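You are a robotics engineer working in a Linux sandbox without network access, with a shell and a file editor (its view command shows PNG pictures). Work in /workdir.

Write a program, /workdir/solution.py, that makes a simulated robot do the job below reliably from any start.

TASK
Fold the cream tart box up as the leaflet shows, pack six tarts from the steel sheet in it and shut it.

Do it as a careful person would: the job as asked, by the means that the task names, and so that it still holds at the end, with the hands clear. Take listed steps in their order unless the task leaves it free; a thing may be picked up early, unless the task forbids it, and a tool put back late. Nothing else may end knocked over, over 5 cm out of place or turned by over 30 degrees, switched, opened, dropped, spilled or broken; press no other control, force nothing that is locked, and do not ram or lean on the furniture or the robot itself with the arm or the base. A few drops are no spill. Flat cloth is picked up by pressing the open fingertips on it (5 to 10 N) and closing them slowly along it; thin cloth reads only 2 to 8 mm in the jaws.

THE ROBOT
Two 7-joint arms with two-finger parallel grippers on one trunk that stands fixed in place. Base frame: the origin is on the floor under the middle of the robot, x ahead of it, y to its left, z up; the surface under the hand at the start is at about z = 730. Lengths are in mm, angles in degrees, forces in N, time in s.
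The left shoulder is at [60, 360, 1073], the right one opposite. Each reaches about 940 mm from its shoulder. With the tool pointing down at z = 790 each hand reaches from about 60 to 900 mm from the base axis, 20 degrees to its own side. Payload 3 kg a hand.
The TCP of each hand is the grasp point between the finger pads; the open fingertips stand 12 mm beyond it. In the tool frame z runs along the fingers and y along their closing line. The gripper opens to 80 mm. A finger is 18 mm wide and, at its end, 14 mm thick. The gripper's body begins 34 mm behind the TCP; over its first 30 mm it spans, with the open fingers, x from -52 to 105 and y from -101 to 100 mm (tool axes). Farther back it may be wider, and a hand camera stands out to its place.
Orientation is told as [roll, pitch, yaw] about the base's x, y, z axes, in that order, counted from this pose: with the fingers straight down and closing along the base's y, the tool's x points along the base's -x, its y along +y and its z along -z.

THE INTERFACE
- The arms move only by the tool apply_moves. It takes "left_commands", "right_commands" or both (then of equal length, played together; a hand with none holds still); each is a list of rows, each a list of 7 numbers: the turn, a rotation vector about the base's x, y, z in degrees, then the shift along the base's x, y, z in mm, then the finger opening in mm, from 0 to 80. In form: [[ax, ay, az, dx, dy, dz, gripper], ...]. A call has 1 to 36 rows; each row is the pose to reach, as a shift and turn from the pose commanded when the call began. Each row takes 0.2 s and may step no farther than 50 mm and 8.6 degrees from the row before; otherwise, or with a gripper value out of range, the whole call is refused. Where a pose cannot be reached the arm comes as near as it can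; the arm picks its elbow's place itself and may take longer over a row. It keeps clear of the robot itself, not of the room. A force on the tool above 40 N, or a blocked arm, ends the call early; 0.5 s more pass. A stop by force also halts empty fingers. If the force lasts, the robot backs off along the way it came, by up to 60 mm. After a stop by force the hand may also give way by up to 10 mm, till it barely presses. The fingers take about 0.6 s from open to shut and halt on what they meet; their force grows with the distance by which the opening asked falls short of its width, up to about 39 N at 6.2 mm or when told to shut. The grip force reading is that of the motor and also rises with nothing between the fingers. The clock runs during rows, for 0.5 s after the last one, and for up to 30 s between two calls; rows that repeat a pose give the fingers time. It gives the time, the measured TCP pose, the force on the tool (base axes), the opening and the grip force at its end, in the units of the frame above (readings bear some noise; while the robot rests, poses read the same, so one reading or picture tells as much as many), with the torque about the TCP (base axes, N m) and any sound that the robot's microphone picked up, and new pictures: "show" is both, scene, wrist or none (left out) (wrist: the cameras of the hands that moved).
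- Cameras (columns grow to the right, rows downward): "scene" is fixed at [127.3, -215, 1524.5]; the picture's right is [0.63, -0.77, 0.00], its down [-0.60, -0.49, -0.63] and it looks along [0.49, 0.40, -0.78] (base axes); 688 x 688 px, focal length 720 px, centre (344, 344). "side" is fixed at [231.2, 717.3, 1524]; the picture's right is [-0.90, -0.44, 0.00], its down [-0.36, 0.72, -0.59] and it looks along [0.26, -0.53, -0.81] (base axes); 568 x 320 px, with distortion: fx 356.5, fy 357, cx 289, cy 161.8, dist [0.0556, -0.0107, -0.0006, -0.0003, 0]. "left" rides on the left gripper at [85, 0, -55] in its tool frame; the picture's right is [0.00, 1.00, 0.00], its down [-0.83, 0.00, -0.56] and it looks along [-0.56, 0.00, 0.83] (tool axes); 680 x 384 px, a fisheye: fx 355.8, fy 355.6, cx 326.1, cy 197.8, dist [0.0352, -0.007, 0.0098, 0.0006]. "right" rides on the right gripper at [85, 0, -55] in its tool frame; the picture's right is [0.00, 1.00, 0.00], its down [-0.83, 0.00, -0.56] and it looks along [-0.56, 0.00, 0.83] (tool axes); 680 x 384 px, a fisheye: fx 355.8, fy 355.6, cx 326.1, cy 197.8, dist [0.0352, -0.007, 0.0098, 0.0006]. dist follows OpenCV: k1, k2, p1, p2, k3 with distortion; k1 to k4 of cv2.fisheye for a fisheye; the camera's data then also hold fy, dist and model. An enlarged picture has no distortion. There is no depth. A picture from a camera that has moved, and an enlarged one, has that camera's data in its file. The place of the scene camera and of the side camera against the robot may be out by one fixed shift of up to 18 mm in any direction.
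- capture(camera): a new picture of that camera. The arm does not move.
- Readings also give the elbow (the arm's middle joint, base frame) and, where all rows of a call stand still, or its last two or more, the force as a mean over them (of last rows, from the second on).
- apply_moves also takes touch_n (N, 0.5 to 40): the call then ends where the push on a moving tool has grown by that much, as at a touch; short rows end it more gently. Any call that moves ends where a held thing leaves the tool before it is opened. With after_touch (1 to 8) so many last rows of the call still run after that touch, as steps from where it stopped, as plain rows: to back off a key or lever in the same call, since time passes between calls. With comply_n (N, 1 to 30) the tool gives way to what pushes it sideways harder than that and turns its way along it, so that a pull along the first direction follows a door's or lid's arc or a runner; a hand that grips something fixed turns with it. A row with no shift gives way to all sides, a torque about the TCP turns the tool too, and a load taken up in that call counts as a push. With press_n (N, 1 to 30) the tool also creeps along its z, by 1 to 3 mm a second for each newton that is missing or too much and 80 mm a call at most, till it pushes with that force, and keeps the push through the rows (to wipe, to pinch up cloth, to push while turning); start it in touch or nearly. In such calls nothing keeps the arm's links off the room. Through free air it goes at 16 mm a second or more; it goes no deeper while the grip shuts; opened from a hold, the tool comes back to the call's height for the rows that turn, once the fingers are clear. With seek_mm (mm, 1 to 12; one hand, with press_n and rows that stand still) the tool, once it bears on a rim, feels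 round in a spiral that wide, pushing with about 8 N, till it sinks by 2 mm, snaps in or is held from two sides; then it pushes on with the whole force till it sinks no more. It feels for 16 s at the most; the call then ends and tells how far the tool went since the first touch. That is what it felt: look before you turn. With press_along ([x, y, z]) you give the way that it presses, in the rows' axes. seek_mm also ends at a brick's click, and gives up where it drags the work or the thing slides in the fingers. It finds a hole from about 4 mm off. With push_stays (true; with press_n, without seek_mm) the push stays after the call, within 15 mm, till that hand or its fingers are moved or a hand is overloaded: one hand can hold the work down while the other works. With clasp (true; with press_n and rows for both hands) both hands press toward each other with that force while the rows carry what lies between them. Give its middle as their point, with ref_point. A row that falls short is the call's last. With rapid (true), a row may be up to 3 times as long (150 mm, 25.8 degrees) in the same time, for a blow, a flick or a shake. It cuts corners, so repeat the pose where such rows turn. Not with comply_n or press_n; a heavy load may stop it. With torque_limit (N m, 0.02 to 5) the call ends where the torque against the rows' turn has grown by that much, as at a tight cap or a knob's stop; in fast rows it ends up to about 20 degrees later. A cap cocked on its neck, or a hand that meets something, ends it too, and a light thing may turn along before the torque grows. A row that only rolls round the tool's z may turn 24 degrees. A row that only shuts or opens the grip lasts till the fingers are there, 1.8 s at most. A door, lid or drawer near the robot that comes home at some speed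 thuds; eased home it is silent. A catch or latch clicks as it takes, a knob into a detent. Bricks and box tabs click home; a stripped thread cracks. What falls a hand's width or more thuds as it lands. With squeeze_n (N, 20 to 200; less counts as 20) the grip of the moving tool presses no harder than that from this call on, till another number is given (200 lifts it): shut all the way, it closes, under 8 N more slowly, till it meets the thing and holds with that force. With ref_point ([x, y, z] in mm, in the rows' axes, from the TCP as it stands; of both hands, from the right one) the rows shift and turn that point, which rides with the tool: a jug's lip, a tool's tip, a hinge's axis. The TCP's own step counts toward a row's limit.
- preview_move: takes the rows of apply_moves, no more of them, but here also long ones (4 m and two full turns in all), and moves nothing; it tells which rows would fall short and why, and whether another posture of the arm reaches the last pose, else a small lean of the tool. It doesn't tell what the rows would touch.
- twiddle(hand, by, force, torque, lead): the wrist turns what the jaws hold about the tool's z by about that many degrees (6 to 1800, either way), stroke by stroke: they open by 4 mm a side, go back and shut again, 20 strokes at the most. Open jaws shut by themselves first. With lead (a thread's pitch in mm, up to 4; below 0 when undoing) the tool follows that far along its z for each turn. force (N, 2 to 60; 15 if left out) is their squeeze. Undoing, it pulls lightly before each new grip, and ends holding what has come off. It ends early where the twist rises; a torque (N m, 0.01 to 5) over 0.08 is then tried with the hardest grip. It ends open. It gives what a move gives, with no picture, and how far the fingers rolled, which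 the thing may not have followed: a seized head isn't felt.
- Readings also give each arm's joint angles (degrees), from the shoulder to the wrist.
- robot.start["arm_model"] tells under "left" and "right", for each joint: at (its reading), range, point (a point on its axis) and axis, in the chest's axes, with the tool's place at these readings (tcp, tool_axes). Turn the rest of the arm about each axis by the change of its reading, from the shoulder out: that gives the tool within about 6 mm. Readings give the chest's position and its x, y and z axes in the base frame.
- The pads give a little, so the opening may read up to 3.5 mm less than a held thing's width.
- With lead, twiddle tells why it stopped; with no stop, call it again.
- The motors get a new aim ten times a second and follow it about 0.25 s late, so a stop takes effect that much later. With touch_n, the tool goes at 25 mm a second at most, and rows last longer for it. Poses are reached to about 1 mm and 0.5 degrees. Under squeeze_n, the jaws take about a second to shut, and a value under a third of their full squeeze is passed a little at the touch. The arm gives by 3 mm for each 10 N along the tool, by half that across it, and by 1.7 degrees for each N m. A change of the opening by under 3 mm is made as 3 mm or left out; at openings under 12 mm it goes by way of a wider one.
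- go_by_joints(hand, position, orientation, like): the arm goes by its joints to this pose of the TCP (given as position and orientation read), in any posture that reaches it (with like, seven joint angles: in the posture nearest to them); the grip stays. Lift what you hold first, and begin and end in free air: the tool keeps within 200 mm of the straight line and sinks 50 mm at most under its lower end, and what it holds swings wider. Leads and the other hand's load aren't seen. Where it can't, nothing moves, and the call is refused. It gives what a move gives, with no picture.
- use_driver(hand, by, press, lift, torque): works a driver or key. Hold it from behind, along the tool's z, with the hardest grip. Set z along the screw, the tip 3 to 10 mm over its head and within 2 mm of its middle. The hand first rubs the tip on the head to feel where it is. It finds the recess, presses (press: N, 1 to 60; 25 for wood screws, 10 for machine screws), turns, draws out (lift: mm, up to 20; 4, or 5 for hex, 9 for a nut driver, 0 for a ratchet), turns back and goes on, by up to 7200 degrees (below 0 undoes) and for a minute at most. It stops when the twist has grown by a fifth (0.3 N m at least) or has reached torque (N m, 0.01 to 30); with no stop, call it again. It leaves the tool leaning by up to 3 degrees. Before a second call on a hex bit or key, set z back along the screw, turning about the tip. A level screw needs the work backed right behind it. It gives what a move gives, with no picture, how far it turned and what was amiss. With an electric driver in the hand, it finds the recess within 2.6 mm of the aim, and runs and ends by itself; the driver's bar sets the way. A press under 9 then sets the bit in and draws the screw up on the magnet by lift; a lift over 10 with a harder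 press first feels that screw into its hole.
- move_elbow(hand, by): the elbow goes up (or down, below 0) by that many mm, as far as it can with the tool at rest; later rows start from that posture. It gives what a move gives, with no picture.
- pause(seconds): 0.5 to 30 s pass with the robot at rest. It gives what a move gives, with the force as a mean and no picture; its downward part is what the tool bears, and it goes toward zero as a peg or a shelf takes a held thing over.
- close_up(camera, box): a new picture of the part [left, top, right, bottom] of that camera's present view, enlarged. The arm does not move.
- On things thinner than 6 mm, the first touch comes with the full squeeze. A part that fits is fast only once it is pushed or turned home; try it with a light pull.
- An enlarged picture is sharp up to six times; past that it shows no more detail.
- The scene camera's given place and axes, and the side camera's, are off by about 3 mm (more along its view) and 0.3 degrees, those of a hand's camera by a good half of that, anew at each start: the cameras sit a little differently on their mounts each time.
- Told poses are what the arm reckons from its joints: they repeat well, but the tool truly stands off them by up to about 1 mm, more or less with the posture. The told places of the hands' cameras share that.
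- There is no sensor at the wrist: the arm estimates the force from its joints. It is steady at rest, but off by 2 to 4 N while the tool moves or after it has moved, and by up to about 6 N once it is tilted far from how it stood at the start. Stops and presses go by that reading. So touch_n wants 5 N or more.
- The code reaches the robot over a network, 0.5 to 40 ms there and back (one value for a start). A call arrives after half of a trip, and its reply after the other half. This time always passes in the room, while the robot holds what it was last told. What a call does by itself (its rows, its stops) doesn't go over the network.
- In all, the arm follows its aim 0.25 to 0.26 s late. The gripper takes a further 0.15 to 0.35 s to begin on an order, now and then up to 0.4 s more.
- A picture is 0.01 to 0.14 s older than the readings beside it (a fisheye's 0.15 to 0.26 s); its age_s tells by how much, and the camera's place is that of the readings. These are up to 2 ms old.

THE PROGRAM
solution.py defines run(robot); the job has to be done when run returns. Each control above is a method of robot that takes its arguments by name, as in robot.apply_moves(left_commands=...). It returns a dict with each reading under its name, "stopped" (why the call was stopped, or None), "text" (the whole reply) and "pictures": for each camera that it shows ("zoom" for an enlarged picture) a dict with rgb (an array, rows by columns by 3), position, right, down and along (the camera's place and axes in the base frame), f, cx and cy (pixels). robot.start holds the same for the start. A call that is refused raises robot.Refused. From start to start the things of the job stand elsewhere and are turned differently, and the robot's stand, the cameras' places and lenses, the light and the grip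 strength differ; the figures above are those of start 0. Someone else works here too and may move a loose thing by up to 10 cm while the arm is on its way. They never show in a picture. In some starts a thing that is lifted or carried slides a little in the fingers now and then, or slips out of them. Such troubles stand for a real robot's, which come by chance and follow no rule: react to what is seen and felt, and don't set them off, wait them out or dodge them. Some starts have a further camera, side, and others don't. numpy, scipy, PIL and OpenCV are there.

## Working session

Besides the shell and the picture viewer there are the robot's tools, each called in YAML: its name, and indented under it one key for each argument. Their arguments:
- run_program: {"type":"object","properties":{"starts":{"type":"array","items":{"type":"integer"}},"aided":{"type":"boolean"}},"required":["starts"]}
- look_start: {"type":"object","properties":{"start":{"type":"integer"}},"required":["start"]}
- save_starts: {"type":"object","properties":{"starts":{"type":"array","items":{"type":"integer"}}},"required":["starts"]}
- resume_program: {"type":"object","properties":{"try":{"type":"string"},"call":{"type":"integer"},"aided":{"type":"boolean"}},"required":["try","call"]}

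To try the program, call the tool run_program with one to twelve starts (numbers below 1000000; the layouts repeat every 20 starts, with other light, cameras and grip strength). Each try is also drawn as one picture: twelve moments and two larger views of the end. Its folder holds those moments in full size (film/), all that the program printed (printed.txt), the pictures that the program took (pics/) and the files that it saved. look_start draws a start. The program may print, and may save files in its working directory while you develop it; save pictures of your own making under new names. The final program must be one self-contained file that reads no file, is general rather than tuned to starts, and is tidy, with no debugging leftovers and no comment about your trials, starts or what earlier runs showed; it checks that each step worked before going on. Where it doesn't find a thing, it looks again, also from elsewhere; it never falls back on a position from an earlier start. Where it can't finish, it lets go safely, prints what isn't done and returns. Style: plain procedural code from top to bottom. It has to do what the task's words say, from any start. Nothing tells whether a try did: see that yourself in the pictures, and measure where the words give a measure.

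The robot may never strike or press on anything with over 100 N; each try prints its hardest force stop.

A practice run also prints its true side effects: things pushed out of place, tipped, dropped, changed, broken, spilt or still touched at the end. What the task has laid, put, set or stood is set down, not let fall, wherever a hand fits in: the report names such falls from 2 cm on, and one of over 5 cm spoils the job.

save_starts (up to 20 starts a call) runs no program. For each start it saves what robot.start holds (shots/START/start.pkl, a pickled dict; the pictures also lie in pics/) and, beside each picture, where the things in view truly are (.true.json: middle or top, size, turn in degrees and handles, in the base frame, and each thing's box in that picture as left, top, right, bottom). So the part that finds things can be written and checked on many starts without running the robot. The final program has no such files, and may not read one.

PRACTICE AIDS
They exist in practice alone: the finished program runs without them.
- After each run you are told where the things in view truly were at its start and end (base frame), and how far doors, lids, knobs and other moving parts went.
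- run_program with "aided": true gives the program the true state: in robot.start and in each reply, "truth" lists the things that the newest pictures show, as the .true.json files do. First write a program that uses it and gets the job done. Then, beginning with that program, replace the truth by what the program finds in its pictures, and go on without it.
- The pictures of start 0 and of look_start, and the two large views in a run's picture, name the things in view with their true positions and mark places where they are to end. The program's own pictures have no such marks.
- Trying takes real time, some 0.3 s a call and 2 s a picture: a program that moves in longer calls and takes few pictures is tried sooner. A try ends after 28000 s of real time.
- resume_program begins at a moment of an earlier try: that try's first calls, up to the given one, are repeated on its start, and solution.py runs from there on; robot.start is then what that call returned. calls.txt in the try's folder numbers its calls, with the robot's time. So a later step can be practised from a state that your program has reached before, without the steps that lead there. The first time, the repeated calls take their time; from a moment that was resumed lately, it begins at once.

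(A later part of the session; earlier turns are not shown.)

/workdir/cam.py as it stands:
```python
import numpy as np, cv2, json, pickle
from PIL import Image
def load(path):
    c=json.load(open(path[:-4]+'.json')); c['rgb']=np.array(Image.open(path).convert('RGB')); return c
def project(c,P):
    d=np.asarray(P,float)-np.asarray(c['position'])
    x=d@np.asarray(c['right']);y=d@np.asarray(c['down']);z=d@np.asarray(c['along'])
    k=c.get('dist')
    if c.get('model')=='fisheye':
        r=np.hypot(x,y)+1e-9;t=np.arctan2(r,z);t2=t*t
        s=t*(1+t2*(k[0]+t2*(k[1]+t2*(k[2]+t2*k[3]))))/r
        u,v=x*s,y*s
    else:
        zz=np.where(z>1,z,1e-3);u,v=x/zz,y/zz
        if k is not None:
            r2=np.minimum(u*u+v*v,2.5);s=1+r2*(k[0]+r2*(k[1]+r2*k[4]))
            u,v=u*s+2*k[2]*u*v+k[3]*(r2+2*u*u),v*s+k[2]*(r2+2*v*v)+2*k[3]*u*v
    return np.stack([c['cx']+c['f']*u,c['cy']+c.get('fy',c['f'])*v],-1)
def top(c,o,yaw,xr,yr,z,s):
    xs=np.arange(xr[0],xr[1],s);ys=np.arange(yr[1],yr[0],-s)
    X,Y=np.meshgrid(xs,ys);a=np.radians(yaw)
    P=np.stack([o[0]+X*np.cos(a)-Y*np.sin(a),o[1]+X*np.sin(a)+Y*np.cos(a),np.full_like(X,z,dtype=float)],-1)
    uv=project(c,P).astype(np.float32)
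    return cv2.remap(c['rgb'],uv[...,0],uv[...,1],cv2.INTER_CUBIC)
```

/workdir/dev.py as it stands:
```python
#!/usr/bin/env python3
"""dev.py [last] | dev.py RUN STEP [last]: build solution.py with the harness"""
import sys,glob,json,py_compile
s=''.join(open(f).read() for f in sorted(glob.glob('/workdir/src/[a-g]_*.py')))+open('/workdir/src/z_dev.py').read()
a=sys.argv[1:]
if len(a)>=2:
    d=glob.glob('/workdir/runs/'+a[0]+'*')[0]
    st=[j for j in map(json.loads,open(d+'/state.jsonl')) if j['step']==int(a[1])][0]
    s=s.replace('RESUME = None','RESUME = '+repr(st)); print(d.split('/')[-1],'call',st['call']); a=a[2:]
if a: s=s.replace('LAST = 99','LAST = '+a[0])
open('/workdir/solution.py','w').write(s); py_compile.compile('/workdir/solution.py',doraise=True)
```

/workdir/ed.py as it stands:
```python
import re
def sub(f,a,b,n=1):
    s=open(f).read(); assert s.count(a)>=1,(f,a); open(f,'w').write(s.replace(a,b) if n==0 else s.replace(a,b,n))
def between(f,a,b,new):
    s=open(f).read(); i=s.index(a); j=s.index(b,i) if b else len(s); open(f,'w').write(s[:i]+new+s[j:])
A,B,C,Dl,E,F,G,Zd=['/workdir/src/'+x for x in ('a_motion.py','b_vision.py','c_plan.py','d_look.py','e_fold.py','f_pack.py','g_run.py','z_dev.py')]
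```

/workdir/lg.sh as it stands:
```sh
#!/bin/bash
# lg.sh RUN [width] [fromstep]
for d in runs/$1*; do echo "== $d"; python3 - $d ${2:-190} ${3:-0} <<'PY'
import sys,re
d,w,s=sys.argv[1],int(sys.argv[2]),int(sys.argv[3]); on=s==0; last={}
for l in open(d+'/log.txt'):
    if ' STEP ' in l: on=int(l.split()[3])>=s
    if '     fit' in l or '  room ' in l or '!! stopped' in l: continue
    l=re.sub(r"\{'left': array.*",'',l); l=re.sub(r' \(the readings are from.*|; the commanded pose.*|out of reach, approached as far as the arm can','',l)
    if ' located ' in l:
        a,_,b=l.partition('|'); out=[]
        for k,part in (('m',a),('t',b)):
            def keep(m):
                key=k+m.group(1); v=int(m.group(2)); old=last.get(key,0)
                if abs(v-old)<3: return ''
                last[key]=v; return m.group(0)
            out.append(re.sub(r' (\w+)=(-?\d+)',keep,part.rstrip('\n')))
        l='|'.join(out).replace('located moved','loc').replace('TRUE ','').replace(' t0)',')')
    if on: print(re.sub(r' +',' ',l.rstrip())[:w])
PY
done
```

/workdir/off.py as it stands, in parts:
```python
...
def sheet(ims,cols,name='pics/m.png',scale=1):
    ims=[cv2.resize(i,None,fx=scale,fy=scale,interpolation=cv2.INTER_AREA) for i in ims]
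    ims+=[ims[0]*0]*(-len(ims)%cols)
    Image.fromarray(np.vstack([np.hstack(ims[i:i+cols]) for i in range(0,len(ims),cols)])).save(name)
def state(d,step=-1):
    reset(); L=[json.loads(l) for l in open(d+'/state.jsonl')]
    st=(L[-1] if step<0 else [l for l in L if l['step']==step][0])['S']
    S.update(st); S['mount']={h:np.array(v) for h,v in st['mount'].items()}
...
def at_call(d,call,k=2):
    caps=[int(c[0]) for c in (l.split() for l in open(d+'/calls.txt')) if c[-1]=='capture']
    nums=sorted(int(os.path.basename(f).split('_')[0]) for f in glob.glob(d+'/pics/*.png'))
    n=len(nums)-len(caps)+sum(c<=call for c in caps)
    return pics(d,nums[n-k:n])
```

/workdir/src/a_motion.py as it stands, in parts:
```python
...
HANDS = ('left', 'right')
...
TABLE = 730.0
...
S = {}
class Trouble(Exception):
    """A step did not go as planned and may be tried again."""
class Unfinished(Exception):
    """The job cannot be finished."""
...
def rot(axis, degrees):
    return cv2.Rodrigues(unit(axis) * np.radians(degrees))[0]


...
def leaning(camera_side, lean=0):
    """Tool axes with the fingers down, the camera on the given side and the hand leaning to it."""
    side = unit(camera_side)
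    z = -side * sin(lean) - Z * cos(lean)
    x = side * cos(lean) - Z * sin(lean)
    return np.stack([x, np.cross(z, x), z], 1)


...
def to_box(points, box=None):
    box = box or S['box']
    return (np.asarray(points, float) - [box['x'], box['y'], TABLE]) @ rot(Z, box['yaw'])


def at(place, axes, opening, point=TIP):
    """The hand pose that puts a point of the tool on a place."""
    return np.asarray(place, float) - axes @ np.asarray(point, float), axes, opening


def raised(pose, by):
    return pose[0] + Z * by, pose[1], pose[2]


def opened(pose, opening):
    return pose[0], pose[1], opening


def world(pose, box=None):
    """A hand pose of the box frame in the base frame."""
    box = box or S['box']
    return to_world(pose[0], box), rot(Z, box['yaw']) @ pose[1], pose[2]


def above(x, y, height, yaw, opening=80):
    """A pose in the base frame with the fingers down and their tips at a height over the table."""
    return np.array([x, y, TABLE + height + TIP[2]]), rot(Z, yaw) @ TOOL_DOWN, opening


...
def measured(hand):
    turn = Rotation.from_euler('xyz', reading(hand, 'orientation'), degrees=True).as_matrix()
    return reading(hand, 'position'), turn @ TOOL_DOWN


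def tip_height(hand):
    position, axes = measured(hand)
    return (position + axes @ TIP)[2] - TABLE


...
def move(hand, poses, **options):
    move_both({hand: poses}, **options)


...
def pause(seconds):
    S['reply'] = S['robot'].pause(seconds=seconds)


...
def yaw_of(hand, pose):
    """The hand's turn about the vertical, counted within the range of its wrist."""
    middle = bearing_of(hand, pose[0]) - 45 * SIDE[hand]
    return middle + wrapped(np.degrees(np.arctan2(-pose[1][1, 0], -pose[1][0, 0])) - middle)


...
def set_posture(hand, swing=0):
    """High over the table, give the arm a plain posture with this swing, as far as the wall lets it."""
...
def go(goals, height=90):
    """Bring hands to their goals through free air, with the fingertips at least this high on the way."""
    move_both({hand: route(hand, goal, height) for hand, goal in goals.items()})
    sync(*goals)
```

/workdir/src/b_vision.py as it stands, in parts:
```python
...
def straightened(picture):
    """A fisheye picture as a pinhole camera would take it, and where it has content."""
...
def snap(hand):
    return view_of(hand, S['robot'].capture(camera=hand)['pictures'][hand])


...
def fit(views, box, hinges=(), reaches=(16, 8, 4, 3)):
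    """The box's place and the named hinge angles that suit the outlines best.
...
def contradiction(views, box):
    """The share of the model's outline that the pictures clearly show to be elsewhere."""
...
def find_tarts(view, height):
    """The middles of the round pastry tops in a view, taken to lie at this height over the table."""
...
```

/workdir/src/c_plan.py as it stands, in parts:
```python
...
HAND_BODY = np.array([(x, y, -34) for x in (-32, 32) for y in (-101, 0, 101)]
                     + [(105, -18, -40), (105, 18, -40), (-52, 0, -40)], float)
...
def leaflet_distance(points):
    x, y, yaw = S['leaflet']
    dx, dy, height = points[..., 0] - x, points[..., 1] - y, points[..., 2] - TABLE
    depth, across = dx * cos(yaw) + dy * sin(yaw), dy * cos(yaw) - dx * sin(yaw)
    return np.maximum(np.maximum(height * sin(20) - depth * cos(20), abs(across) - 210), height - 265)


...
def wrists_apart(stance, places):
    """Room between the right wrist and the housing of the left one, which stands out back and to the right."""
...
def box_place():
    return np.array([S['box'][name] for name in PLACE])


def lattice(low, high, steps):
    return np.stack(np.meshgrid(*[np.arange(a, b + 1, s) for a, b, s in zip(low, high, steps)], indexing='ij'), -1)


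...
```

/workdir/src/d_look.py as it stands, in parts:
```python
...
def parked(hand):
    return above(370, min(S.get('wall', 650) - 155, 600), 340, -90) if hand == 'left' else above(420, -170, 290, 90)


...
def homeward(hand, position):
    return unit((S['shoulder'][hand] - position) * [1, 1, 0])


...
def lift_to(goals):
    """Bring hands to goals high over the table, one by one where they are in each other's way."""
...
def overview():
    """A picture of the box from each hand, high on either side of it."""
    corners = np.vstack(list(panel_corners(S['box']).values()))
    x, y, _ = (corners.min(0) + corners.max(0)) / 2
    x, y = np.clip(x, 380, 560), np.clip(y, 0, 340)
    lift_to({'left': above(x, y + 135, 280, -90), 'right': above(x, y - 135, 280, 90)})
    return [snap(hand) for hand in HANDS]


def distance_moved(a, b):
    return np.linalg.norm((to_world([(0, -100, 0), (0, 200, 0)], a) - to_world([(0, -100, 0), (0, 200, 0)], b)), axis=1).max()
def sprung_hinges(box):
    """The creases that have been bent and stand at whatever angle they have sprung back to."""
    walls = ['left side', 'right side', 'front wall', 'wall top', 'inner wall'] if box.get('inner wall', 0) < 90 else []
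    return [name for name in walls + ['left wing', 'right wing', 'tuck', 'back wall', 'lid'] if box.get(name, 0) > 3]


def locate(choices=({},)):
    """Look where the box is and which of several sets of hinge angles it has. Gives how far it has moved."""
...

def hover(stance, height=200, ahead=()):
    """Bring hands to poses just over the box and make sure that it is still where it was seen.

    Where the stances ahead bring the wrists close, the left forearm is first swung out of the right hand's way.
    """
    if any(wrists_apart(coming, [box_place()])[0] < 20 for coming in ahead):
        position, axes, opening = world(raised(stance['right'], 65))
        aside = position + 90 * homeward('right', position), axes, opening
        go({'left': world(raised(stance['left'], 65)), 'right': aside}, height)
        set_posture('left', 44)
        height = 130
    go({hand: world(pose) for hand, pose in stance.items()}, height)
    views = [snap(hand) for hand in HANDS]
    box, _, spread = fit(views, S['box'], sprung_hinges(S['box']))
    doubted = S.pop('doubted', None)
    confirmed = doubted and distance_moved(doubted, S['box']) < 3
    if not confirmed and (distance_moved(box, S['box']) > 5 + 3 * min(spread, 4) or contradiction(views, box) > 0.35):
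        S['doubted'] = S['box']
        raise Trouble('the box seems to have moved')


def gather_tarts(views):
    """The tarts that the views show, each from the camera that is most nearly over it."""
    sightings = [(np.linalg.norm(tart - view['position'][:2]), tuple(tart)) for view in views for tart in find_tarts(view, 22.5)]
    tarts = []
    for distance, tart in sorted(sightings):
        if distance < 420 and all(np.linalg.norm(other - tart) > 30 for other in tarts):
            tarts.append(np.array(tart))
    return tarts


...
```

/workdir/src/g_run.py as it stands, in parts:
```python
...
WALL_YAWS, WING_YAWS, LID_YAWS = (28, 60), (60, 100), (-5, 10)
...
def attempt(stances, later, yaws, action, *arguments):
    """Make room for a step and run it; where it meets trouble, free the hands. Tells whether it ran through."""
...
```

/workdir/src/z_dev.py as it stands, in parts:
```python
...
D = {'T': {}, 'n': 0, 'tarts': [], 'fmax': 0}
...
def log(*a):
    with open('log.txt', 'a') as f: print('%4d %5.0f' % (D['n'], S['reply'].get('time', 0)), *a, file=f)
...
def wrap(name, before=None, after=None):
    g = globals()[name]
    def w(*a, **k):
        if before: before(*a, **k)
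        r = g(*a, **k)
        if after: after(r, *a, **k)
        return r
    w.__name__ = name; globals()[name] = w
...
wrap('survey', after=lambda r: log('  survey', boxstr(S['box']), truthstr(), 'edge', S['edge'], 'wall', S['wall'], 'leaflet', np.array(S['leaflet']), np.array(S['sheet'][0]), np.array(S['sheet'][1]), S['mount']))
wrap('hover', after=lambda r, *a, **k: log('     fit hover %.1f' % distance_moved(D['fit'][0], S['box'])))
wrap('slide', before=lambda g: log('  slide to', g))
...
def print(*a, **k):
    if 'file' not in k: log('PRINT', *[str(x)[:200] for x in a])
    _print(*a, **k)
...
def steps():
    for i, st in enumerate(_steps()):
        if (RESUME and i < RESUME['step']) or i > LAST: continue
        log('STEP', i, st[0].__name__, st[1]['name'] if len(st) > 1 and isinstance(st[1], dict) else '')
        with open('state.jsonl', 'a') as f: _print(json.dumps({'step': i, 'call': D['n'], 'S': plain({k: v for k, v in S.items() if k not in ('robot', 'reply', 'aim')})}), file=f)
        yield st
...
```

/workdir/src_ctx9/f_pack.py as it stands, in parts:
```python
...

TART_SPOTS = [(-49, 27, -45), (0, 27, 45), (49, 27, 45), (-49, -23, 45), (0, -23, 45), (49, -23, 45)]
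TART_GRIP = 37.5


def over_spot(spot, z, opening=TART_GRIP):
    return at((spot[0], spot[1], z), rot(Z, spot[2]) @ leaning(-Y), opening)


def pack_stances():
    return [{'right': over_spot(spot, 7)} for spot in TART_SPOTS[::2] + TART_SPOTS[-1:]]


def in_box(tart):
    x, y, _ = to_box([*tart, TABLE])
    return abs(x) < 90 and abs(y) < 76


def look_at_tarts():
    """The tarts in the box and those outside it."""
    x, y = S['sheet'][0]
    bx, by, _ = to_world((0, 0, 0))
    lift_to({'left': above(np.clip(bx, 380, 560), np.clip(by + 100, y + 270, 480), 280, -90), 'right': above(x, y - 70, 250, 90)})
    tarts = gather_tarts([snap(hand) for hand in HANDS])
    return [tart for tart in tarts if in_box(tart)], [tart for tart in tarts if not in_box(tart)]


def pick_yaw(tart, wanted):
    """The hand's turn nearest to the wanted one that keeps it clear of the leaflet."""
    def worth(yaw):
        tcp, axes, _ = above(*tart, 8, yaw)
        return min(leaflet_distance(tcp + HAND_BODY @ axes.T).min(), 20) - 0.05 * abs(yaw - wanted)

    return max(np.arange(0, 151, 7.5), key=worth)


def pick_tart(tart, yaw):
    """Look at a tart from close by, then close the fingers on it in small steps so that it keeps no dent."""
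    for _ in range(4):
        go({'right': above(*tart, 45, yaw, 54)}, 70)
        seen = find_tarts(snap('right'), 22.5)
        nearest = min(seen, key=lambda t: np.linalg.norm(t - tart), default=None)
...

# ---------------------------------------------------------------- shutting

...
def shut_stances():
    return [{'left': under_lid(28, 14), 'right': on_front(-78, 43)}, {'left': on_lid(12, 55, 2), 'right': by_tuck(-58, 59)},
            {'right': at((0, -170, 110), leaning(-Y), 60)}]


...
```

View /workdir/pics/m.png

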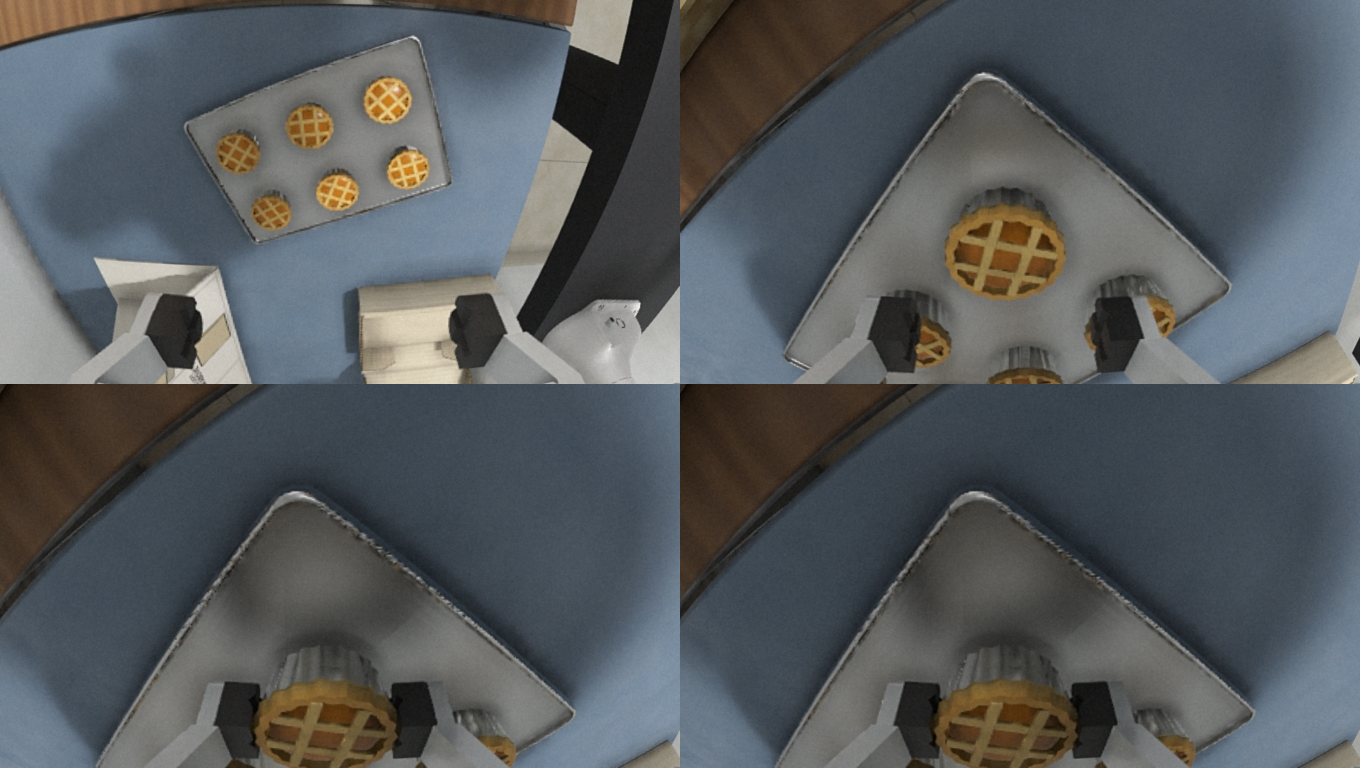

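```bash
cd /workdir && cp -r src src_ctx10 && python3 - <<'E'
from ed import *
between(Dl,"def hover(","def gather_tarts",'''def confirm_place():
    """Make sure from where the hands are that the box is still where it was seen."""
    views = [snap(hand) for hand in HANDS]
    box, _, spread = fit(views, S['box'], sprung_hinges(S['box']))
    doubted = S.pop('doubted', None)
    confirmed = doubted and distance_moved(doubted, S['box']) < 3
    if not confirmed and (distance_moved(box, S['box']) > 5 + 3 * min(spread, 4) or contradiction(views, box) > 0.35):
        S['doubted'] = S['box']
        raise Trouble('the box seems to have moved')


def hover(stance, height=200, ahead=()):
    """Bring hands to poses just over the box and make sure that it has not moved.

    Where the stances ahead bring the wrists close, the left forearm is first swung out of the right hand's way.
    """
    if any(wrists_apart(coming, [box_place()])[0] < 20 for coming in ahead):
        position, axes, opening = world(raised(stance['right'], 65))
        aside = position + 90 * homeward('right', position), axes, opening
        go({'left': world(raised(stance['left'], 65)), 'right': aside}, height)
        set_posture('left', 44)
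        height = 130
    go({hand: world(pose) for hand, pose in stance.items()}, height)
    confirm_place()


''')
sub(Dl,"""    return [snap(hand) for hand in HANDS]


def distance_moved""","""    S['views'] = [snap(hand) for hand in HANDS]
    return S['views']


def distance_moved""")
sub(Zd,"wrap('hover', after","wrap('confirm_place', after")
sub(Zd,"('robot', 'reply', 'aim')","('robot', 'reply', 'aim', 'views')")
between(F,"TART_SPOTS =","# ---------------------------------------------------------------- shutting",'''TART_SPOTS = [(-49, 27, -45), (0, 27, 45), (49, 27, 45), (-49, -23, 45), (0, -23, 45), (49, -23, 45)]
TART_GRIP = 40


def over_spot(spot, z, opening=TART_GRIP):
    return at((spot[0], spot[1], z), rot(Z, spot[2]) @ leaning(-Y), opening)


def pack_stances():
    return [{'right': over_spot(spot, 7)} for spot in TART_SPOTS[::2] + TART_SPOTS[-1:]]


def in_box(tart):
    x, y, _ = to_box([*tart, TABLE])
    return abs(x) < 90 and abs(y) < 76


def look_at_tarts():
    """The tarts in the box and those outside it."""
    locate()
    x, y = S['sheet'][0]
    lift_to({'left': parked('left'), 'right': above(x, y - 70, 250, 90)})
    tarts = gather_tarts(S['views'] + [snap('right')])
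    return [tart for tart in tarts if in_box(tart)], [tart for tart in tarts if not in_box(tart)]


def free_spot(inside):
    """An empty spot in the box, shifted as need be so that the tart and the fingers clear the tarts inside."""
    taken = np.array([to_box([*tart, TABLE])[:2] for tart in inside] + [(999, 999)])
    fingers = [(across, side * along, 0) for across in (-9, 0, 9) for side in (-1, 1) for along in (23, 37)]
    best = (-np.inf, None)
    for order, wanted in enumerate(TART_SPOTS):
        for shift in lattice((-14, -14), (14, 14), (2, 2)).reshape(-1, 2):
            middle = wanted[:2] + shift
            tips = middle + (fingers @ over_spot(wanted, 0)[1].T)[:, :2]
            room = min(np.linalg.norm(taken - middle, axis=1).min() - 42, np.linalg.norm(taken - tips[:, None], axis=2).min() - 21,
                       ((89, 69) - abs(tips - (0, 1.5))).min())
            best = max(best, (min(room, 2) - 0.02 * np.linalg.norm(shift) - 0.3 * order, (*middle, wanted[2])))
    return best[1]


def pick_yaw(tart, wanted):
    """The hand's turn nearest to the wanted one that keeps it clear of the leaflet."""
    def worth(yaw):
        tcp, axes, _ = above(*tart, 9, yaw)
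        return min(leaflet_distance(tcp + HAND_BODY @ axes.T).min(), 20) - 0.05 * abs(yaw - wanted)

    return max(np.arange(0, 151, 7.5), key=worth)


def with_tart(poses, mm):
    """Move the hand that holds a tart. The pastry gives in the grip, which the robot may take for its loss."""
    for pose in poses:
        for _ in range(4):
            try:
                move('right', [pose], mm=mm)
                break
            except Trouble as trouble:
                if 'left the tool' not in str(trouble):
                    raise


def tart_is_held():
    tcp = measured('right')[0]
    return any(np.linalg.norm(tart - tcp[:2]) < 14 for tart in find_tarts(snap('right'), tip_height('right') + 13.5))


def pick_tart(tart, yaw):
    """Look at a tart from close by and take it so lightly that it keeps no dent. Gives the pose where it stood."""
    for _ in range(4):
        go({'right': above(*tart, 45, yaw, 50)}, 70)
        nearest = min(find_tarts(snap('right'), 22.5), key=lambda other: np.linalg.norm(other - tart), default=None)
        if nearest is None or in_box(nearest):
            raise Trouble('the tart is not where it was seen')
        off, tart = np.linalg.norm(nearest - tart), nearest
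        if off < 7:
            break
    else:
        raise Trouble('the tart keeps moving')
    home = above(*tart, 9, yaw, TART_GRIP)
    move('right', [opened(raised(home, 24), 50), opened(home, 50)], mm=8)
    for _ in range(3):
        move('right', [opened(home, 50)], squeeze_n=200)
        with_tart([home], 8)
        pause(1.5)
        if TART_GRIP - 2 < S['reply']['right_finger_gap'] < TART_GRIP + 0.2:
            break
    return home


def set_down(pose):
    with_tart([raised(pose, 5)], 8)
    with_tart([pose], 2)
    move('right', [opened(pose, 46)] * 2)
    move('right', [opened(raised(pose, 68), 46)], mm=15)


def pack_tart(tart, spot):
    """Carry a tart low over the table and the front wall into the box, or put it back if the box has moved."""
    over = world(over_spot(spot, 58))
    home = pick_tart(tart, pick_yaw(tart, yaw_of('right', over)))
    ahead = world(at((np.clip(to_box(home[0])[0], -60, 60), -125, 58), over_spot(spot, 7)[1], TART_GRIP))
    with_tart([raised(home, 24)], 6)
    try:
        with_tart([raised(ahead, -25), ahead], 20)
        confirm_place()
        for pose in (over, raised(over, -31)):
            if not tart_is_held():
                raise Trouble('the tart has slipped')
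            with_tart([pose], 15)
        if not tart_is_held():
            raise Trouble('the tart has slipped')
    except Trouble:
        if tart_is_held():
            with_tart([raised(S['aim']['right'], max(0, 58 - tip_height('right'))), raised(home, 49)], 15)
            set_down(home)
        raise
    set_down(world(over_spot(spot, 7)))


def pack():
    for _ in range(14):
        inside, outside = look_at_tarts()
        if len(inside) >= 6:
            S['sheet top'] = 10
            return
        if outside:
            attempt(pack_stances(), shut_stances(), LID_YAWS, pack_tart, max(outside, key=lambda tart: tart[1]), free_spot(inside))
    raise Unfinished('not all six tarts are packed')


''')
open(Zd,'a').write('''wrap('free_spot', after=lambda r, i: log('  spot', np.array(r)))
wrap('tart_is_held', after=lambda r: log('     fit held', r) if r else log('  NOT HELD', D['tarts']))
''')
E
./dev.py 090_start21 12 12
```

```text
090_start21 call 340
```

resume_program:
  try: "090_start21"
  call: 340
  aided: true

```text
start 21: the program ran to its end; ended at 1077 s after 287 calls; force stops 2, the hardest at 51 N; side effects: tart was dropped, not set down; tart was dropped, not set down; tart was dropped, not set down; tart was dropped, not set down; tart was let fall 19 cm into its place; tart was let fall 5 cm into its place; picture: runs/095_start21/film.png
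truly, at the start (base frame, mm): cream tart box middle [488.0, 308.0, 731.0], turned 43.0 degrees; tart middle [587.0, 66.0, 744.0], turned -149.0 degrees; cream tart box inside top [487.0, 309.0, 733.0], turned 43.0 degrees; tart middle [451.0, 14.0, 744.0], turned 111.0 degrees; tart middle [477.0, -55.0, 744.0], turned 136.0 degrees; tart middle [545.0, -29.0, 744.0], turned -174.0 degrees; tart middle [519.0, 40.0, 744.0], turned 161.0 degrees; tart middle [613.0, -4.0, 744.0], turned -124.0 degrees; basket middle [505.0, -275.0, 748.0], turned -90.0 degrees; cream tart box right side middle [572.0, 385.0, 731.0], turned to 0.0 degrees (shut 90.0, open 0.0); cream tart box right back ear middle [505.0, 458.0, 731.0], turned to 0.0 degrees (shut 90.0, open 0.0); cream tart box back wall middle [421.0, 381.0, 731.0], turned to -0.0 degrees (shut 90.0, open 0.0); leaflet middle [765.0, 373.0, 863.0], turned -91.0 degrees; cream tart box right front ear middle [641.0, 310.0, 731.0], turned to -0.0 degrees (shut 90.0, open 0.0); cream tart box front wall middle [555.0, 235.0, 731.0], turned to -0.0 degrees (shut 90.0, open 0.0); cream tart box wall top middle [573.0, 216.0, 731.0], turned to -0.0 degrees (shut 90.0, open 0.0)
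truly, at the end (base frame, mm): cream tart box middle [389.0, 287.0, 731.0], turned 10.0 degrees; tart middle [335.0, 306.0, 743.0], turned -146.0 degrees; cream tart box inside top [389.0, 289.0, 733.0], turned 10.0 degrees; tart middle [389.0, 302.0, 743.0], turned 160.0 degrees; tart middle [438.0, 315.0, 743.0], turned 113.0 degrees; tart middle [344.0, 257.0, 743.0], turned -122.0 degrees; tart middle [395.0, 253.0, 743.0], turned -179.0 degrees; tart middle [422.0, 172.0, 740.0], turned 105.0 degrees; cream tart box wall top middle [402.0, 215.0, 777.0], turned to 82.8 degrees (shut 90.0, open 0.0); cream tart box front wall middle [402.0, 211.0, 754.0], turned to 89.4 degrees (shut 90.0, open 0.0); cream tart box inner wall middle [401.0, 218.0, 755.0], turned to 96.2 degrees (shut 90.0, open 0.0); cream tart box right side middle [479.0, 303.0, 754.0], turned to 89.5 degrees (shut 90.0, open 0.0); cream tart box left side middle [299.0, 271.0, 754.0], turned to 89.9 degrees (shut 90.0, open 0.0); cream tart box right back ear middle [442.0, 371.0, 754.0], turned to 89.1 degrees (shut 90.0, open 0.0); steel sheet middle [532.0, 5.0, 734.0], turned -69.0 degrees; cream tart box left back ear middle [311.0, 348.0, 754.0], turned to 88.2 degrees (shut 90.0, open 0.0)
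truly, parts that move: cream tart box right side turns from 90 (shut) to 0 (open) degrees: 0 at the start, 0 to 89.5 on the way, 89.5 at the end; cream tart box right back ear turns from 90 (shut) to 0 (open) degrees: 0 at the start, 0 to 89.2 on the way, 89.1 at the end; cream tart box back wall turns from 90 (shut) to 0 (open) degrees: -0 at the start, -0 to 37.3 on the way, 35.4 at the end; cream tart box right front ear turns from 90 (shut) to 0 (open) degrees: -0 at the start, -0 to 89.6 on the way, 89.6 at the end; cream tart box front wall turns from 90 (shut) to 0 (open) degrees: -0 at the start, -0 to 90 on the way, 89.4 at the end; cream tart box wall top turns from 90 (shut) to 0 (open) degrees: -0 at the start, -0 to 83 on the way, 82.8 at the end; cream tart box lid flap turns from 90 (shut) to 0 (open) degrees: 68.4 at the start, 68.3 to 68.4 on the way, 68.3 at the end; cream tart box right lid wing turns from 90 (shut) to 0 (open) degrees: 92.1 at the start, 92 to 92.1 on the way, 92 at the end
Trouble: the tart has slipped
Trouble: the tart has slipped
Trouble: the tart has slipped
Trouble: the tart has slipped
Trouble: the tart has slipped
Trouble: the tart has slipped
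Trouble: stopped in row 4 (right hand): the force on the tool passed its limit at 47 N (the readings are from after the stop); the commanded pose is now the measured one
Trouble: stopped in row 5 (right hand): the force on the tool passed its limit at 51 N (the readings are from after the stop); the commanded pose is now the measured one
Trouble: the box seems to have moved
Trouble: the tart has slipped
Trouble: the tart has slipped
Trouble: the box seems to have moved
Trouble: the box seems to have moved
Not done: not all six tarts are packed
```

```bash
cd /workdir && ./lg.sh 095 200 | head -70; tail -3 runs/095_start21/printed.txt
```

```text
== runs/095_start21
 340 737 STEP 12 pack
 343 739 loc 0.2 (387.5 272.8 5.0) rs=89 ls=89 rbe=82 lbe=82 rfe=82 lfe=82 fw=89 wt=84 iw=95 lw=92 rw=89 tuck=59 bw=39 lid=4 | (388 271 5) tuck=68 lw=92 lid=6 rw=92 wt=82 iw=97 fw=89 rs=90
 345 742 tarts in [] out [[477.0, -55.0], [545.0, -29.0], [612.0, -2.0], [451.0, 13.0], [518.0, 40.0], [586.0, 66.0]] TRUE [[587.0, 66.0, 744.0], [451.0, 14.0, 744.0], [477.0, -55.0, 744.0], [545.0, -
 345 742 spot [-49 27 -45]
 368 768 loc 2.5 (385.4 273.5 4.9) | (386 272 5) ls=90 lbe=89 bw=37 rbe=88 rfe=90
 370 772 tarts in [[-50.0, 27.0]] out [[477.0, -54.0], [545.0, -28.0], [613.0, -2.0], [451.0, 14.0], [519.0, 40.0]] TRUE [[334.0, 297.0, 743.0], [451.0, 14.0, 744.0], [477.0, -55.0, 744.0], [545.0, -2
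 370 772 spot [ 0 27 45]
 385 788 NOT HELD [[334.0, 297.0, 743.0], [383.0, 299.0, 792.0], [477.0, -55.0, 744.0], [545.0, -29.0, 744.0], [451.0, 14.0, 744.0], [613.0, -4.0, 744.0]]
 386 788 NOT HELD [[334.0, 297.0, 743.0], [383.0, 300.0, 792.0], [477.0, -55.0, 744.0], [545.0, -29.0, 744.0], [451.0, 14.0, 744.0], [613.0, -4.0, 744.0]]
 386 788 PRINT Trouble: the tart has slipped
 388 790 !! ['heard: thud']
 390 794 loc 0.2 (385.2 273.5 4.8) tuck=62 | (386 272 5) lfe=90
 392 797 tarts in [[3.0, 15.0], [-50.0, 28.0]] out [[477.0, -55.0], [545.0, -29.0], [613.0, -2.0], [451.0, 14.0]] TRUE [[334.0, 297.0, 743.0], [387.0, 288.0, 743.0], [477.0, -55.0, 744.0], [545.0, -29
 392 797 spot [53 19 45]
 407 814 NOT HELD [[334.0, 297.0, 743.0], [387.0, 288.0, 743.0], [436.0, 296.0, 794.0], [545.0, -29.0, 744.0], [477.0, -55.0, 744.0], [613.0, -4.0, 744.0]]
 408 814 NOT HELD [[334.0, 297.0, 743.0], [387.0, 288.0, 743.0], [436.0, 296.0, 793.0], [545.0, -29.0, 744.0], [477.0, -55.0, 744.0], [613.0, -4.0, 744.0]]
 408 814 PRINT Trouble: the tart has slipped
 412 820 loc 0.3 (385.3 273.3 4.9) tuck=69 | (386 272 5)
 415 825 tarts in [[3.0, 15.0], [-50.0, 28.0], [52.0, 20.0]] out [[477.0, -54.0], [544.0, -27.0], [612.0, -1.0]] TRUE [[334.0, 297.0, 743.0], [387.0, 288.0, 743.0], [437.0, 296.0, 743.0], [545.0, -29.
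 415 825 spot [-49 -23 45]
 430 843 NOT HELD [[334.0, 297.0, 743.0], [387.0, 288.0, 743.0], [437.0, 296.0, 743.0], [339.0, 246.0, 794.0], [477.0, -55.0, 744.0], [545.0, -29.0, 744.0]]
 431 843 NOT HELD [[334.0, 297.0, 743.0], [387.0, 288.0, 743.0], [437.0, 296.0, 743.0], [339.0, 246.0, 794.0], [477.0, -55.0, 744.0], [545.0, -29.0, 744.0]]
 431 843 PRINT Trouble: the tart has slipped
 435 849 loc 0.4 (385.2 273.6 4.8) | (386 272 5)
 438 854 tarts in [[-48.0, -22.0], [3.0, 15.0], [-50.0, 27.0], [53.0, 20.0]] out [[478.0, -55.0], [545.0, -29.0]] TRUE [[334.0, 297.0, 743.0], [387.0, 288.0, 743.0], [437.0, 296.0, 743.0], [339.0, 246
 438 854 spot [ 2 -31 45]
 453 870 NOT HELD [[334.0, 297.0, 743.0], [387.0, 288.0, 743.0], [437.0, 296.0, 743.0], [339.0, 246.0, 743.0], [390.0, 243.0, 792.0], [477.0, -55.0, 744.0]]
 454 870 NOT HELD [[334.0, 297.0, 743.0], [387.0, 288.0, 743.0], [437.0, 296.0, 743.0], [339.0, 246.0, 743.0], [389.0, 243.0, 793.0], [477.0, -55.0, 744.0]]
 454 870 PRINT Trouble: the tart has slipped
 456 873 !! ['heard: thud']
 458 876 loc 0.4 (385.5 273.5 4.9) | (386 272 5)
 460 879 tarts in [[0.0, -34.0], [-48.0, -22.0], [3.0, 15.0], [-49.0, 28.0], [53.0, 20.0]] out [[477.0, -55.0]] TRUE [[334.0, 297.0, 743.0], [387.0, 288.0, 743.0], [437.0, 296.0, 743.0], [339.0, 246.0
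 460 879 spot [ 53 -27 45]
 473 894 NOT HELD [[334.0, 297.0, 743.0], [387.0, 288.0, 743.0], [437.0, 296.0, 743.0], [339.0, 246.0, 743.0], [389.0, 238.0, 743.0], [456.0, 154.0, 793.0]]
 474 894 NOT HELD [[334.0, 297.0, 743.0], [387.0, 288.0, 743.0], [437.0, 296.0, 743.0], [339.0, 246.0, 743.0], [389.0, 238.0, 743.0], [456.0, 154.0, 793.0]]
 474 894 PRINT Trouble: the tart has slipped
 478 900 loc 0.3 (385.3 273.6 4.8) | (386 272 5)
 480 904 tarts in [[0.0, -35.0], [-48.0, -22.0], [3.0, 15.0], [-49.0, 28.0], [53.0, 20.0]] out [[455.0, 156.0]] TRUE [[334.0, 297.0, 743.0], [387.0, 288.0, 743.0], [437.0, 296.0, 743.0], [339.0, 246.0
 480 904 spot [ 53 -27 45]
 493 916 NOT HELD [[334.0, 297.0, 743.0], [387.0, 288.0, 743.0], [437.0, 296.0, 743.0], [339.0, 246.0, 743.0], [389.0, 238.0, 743.0], [453.0, 156.0, 790.0]]
 494 916 NOT HELD [[334.0, 297.0, 743.0], [387.0, 288.0, 743.0], [437.0, 296.0, 743.0], [339.0, 246.0, 743.0], [389.0, 238.0, 743.0], [453.0, 156.0, 790.0]]
 494 916 PRINT Trouble: the tart has slipped
 496 918 !! ['heard: thud']
 498 922 loc 0.3 (385.3 273.3 4.8) | (386 272 5)
 500 925 tarts in [[0.0, -35.0], [-48.0, -23.0], [3.0, 15.0], [-50.0, 27.0], [53.0, 20.0]] out [[438.0, 167.0]] TRUE [[334.0, 297.0, 743.0], [387.0, 288.0, 743.0], [437.0, 296.0, 743.0], [339.0, 246.0
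 500 925 spot [ 53 -27 45]
 503 930 PRINT Trouble: stopped in row 4 (right hand): the force on the tool passed its limit at 47 N
 507 937 loc 4.7 (388.2 274.6 5.7) | (389 273 5)
 509 940 tarts in [[0.0, -34.0], [-49.0, -22.0], [3.0, 15.0], [-50.0, 28.0], [52.0, 20.0]] out [[438.0, 167.0]] TRUE [[336.0, 297.0, 743.0], [390.0, 290.0, 743.0], [439.0, 298.0, 743.0], [342.0, 247.0
 509 940 spot [ 53 -27 45]
 512 945 PRINT Trouble: stopped in row 5 (right hand): the force on the tool passed its limit at 51 N
 516 951 loc 3.6 (390.6 275.8 6.3) | (391 274 6)
 518 955 tarts in [[-0.0, -35.0], [-49.0, -22.0], [3.0, 15.0], [-50.0, 27.0], [52.0, 20.0]] out [[438.0, 167.0]] TRUE [[338.0, 298.0, 743.0], [392.0, 291.0, 743.0], [441.0, 300.0, 743.0], [344.0, 248.
 518 955 spot [ 53 -27 45]
 536 974 PRINT Trouble: the box seems to have moved
 540 979 loc 6.9 (390.4 279.6 8.0) | (391 278 8)
 542 982 tarts in [[-0.0, -35.0], [-49.0, -23.0], [3.0, 14.0], [-50.0, 27.0], [53.0, 19.0]] out [[438.0, 167.0]] TRUE [[338.0, 300.0, 743.0], [391.0, 294.0, 743.0], [440.0, 305.0, 743.0], [345.0, 250.
 542 982 spot [ 53 -27 45]
 555 995 NOT HELD [[338.0, 300.0, 743.0], [391.0, 295.0, 743.0], [440.0, 306.0, 743.0], [345.0, 250.0, 743.0], [396.0, 245.0, 743.0], [440.0, 162.0, 788.0]]
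 562 1002 PRINT Trouble: the tart has slipped
 566 1007 loc 1.0 (390.5 280.4 8.2) | (391 279 8)
 568 1011 tarts in [[0.0, -35.0], [-49.0, -23.0], [3.0, 14.0], [-50.0, 27.0], [53.0, 19.0]] out [[438.0, 167.0]] TRUE [[338.0, 300.0, 743.0], [391.0, 295.0, 743.0], [440.0, 306.0, 743.0], [345.0, 250.
 568 1011 spot [ 53 -27 45]
 581 1023 NOT HELD [[338.0, 300.0, 743.0], [391.0, 295.0, 743.0], [440.0, 306.0, 743.0], [345.0, 250.0, 743.0], [396.0, 245.0, 743.0], [439.0, 163.0, 788.0]]
 582 1023 NOT HELD [[338.0, 300.0, 743.0], [391.0, 295.0, 743.0], [440.0, 306.0, 743.0], [345.0, 250.0, 743.0], [396.0, 245.0, 743.0], [439.0, 163.0, 788.0]]
 582 1023 PRINT Trouble: the tart has slipped
 584 1025 !! ['heard: thud']
 586 1029 loc 0.2 (390.4 280.5 8.2) | (391 279 8)
 588 1032 tarts in [[-0.0, -35.0], [-49.0, -23.0], [3.0, 14.0], [-50.0, 27.0], [52.0, 19.0]] out [[427.0, 170.0]] TRUE [[338.0, 300.0, 743.0], [391.0, 295.0, 743.0], [440.0, 306.0, 743.0], [345.0, 250
Trouble: the box seems to have moved
Trouble: the box seems to have moved
Not done: not all six tarts are packed
```

```bash
cd /workdir && python3 - <<'E'
from off import *
d='runs/095_start21'; state(d)
import re
caps=[int(c[0]) for c in (l.split() for l in open(d+'/calls.txt')) if c[-1]=='capture']
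print(caps[:30]); ims=[]
for c in (360,362,385,473):
    v=at_call(d,c,1)[0]; print(v['file'])
    im=straightened(v['pic'])[0].astype(np.uint8)
    ims+=[im[100:500,200:720], np.dstack([np.clip(v['warmth']*80,0,255).astype(np.uint8)]*3)[100:500,200:720]]
    ims[-1][(v['warmth']>1.75)[100:500,200:720]]=(255,80,0)
sheet(ims,4,scale=0.75)
E
```

```text
[2, 3, 7, 8, 11, 12, 14, 15, 21, 22, 26, 27, 46, 47, 49, 50, 68, 69, 73, 74, 86, 87, 89, 90, 101, 102, 106, 107, 113, 114]
runs/095_start21/pics/407_right.png
runs/095_start21/pics/409_right.png
runs/095_start21/pics/434_right.png
runs/095_start21/pics/524_right.png
```

View /workdir/pics/m.png

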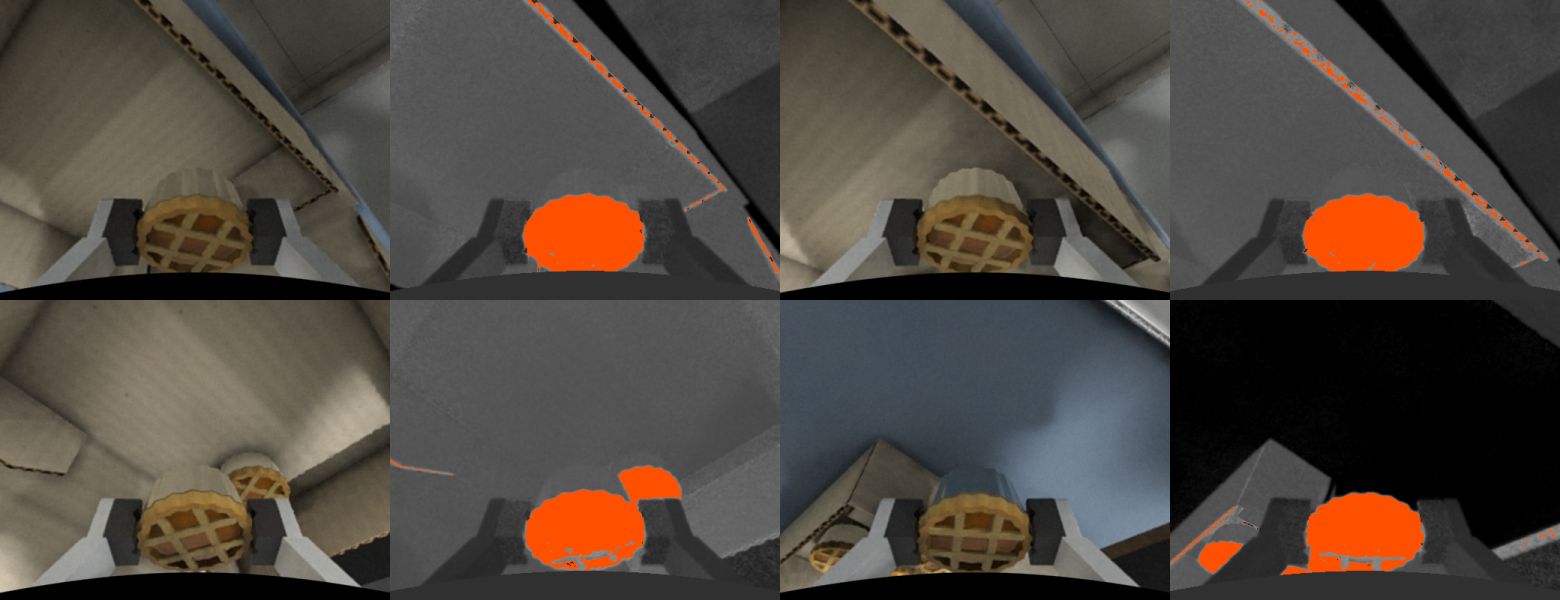

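```bash
cd /workdir && awk '$1>=346 && $1<=367' runs/095_start21/moves.txt | sed -e 's/L.\? .*| R/R/' -e 's/  */ /g' -e 's/\[ /[/g' | cut -c1-120; ls runs/095_start21/film | head -20; grep -n "def \|^[A-Z_]* =" src/c_plan.py | head -5
```

```text
346 745.2 go R* [180.1 -223.6 45.1] F [1. 0.8 0.1] g50.0/0.0 sw -7 ey -159 | 
348 746.8 pick_tart R* [180.4 -223.7 8.5] F [1.8 0. 0.3] g50.0/0.1 sw -8 ey -150 | 
349 747.5 pick_tart R* [180.3 -223.6 8.8] F [1.8 0. 0.1] g50.0/0.1 sw -8 ey -150 | 
350 749.3 with_tart R* [180.1 -223.7 8.7] F [2.4 0.1 -0.3] g39.9/0.5 sw -8 ey -149 | 
352 752.6 with_tart R* [179.6 -223.4 32.6] F [0.1 0.4 -1.4] g39.9/0.7 sw -7 ey -155 | 
353 754.8 with_tart R* [59. -125.1 33.1] F [1. 0.2 -0.8] g39.9/0.4 sw -8 ey -122 | 
354 755.7 with_tart R* [59. -124.8 57.7] F [1.4 0.9 -1.4] g39.9/1.0 sw -8 ey -130 | 
358 759.0 with_tart R* [-49.6 27.7 57.3] F [0.8 0.5 -1.1] g39.9/0.1 sw -5 ey -81 | 
360 760.2 with_tart R* [-49.8 27.5 26.2] F [1.6 -0.4 -0.1] g39.9/0.0 sw -6 ey -72 | 
362 761.2 with_tart R* [-49.5 27.4 12.3] F [0.1 0.3 -0.5] g39.9/0.3 sw -6 ey -69 | 
363 762.4 with_tart R* [-49.7 27.5 6.8] F [1.2 1.3 1. ] g39.9/0.6 sw -6 ey -68 | 
364 763.5 set_down R* [-49.7 27.4 6.8] F [1. 1.2 0.8] g46.0/0.0 sw -6 ey -68 | 
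365 765.0 set_down R* [-49.9 26.9 74.8] F [1.3 -0.2 -1.2] g46.0/0.0 sw -5 ey -85 | 
366 768.1 go R* [-9.8 -66.9 280.6] F [0.7 0.6 -1.2] g80.0/0.0 sw -2 ey -192 | 
00_737s.png
01_776s.png
02_776s.png
03_820s.png
04_864s.png
05_910s.png
06_910s.png
07_960s.png
08_1011s.png
09_1064s.png
10_1064s.png
11_1077s.png
5:HAND_BODY = np.array([(x, y, -34) for x in (-32, 32) for y in (-101, 0, 101)]
8:ORIGIN = {'x': 0.0, 'y': 0.0, 'yaw': 0.0}
11:def leaflet_distance(points):
18:def sheet_distance(points):
25:def clearance(points):
```

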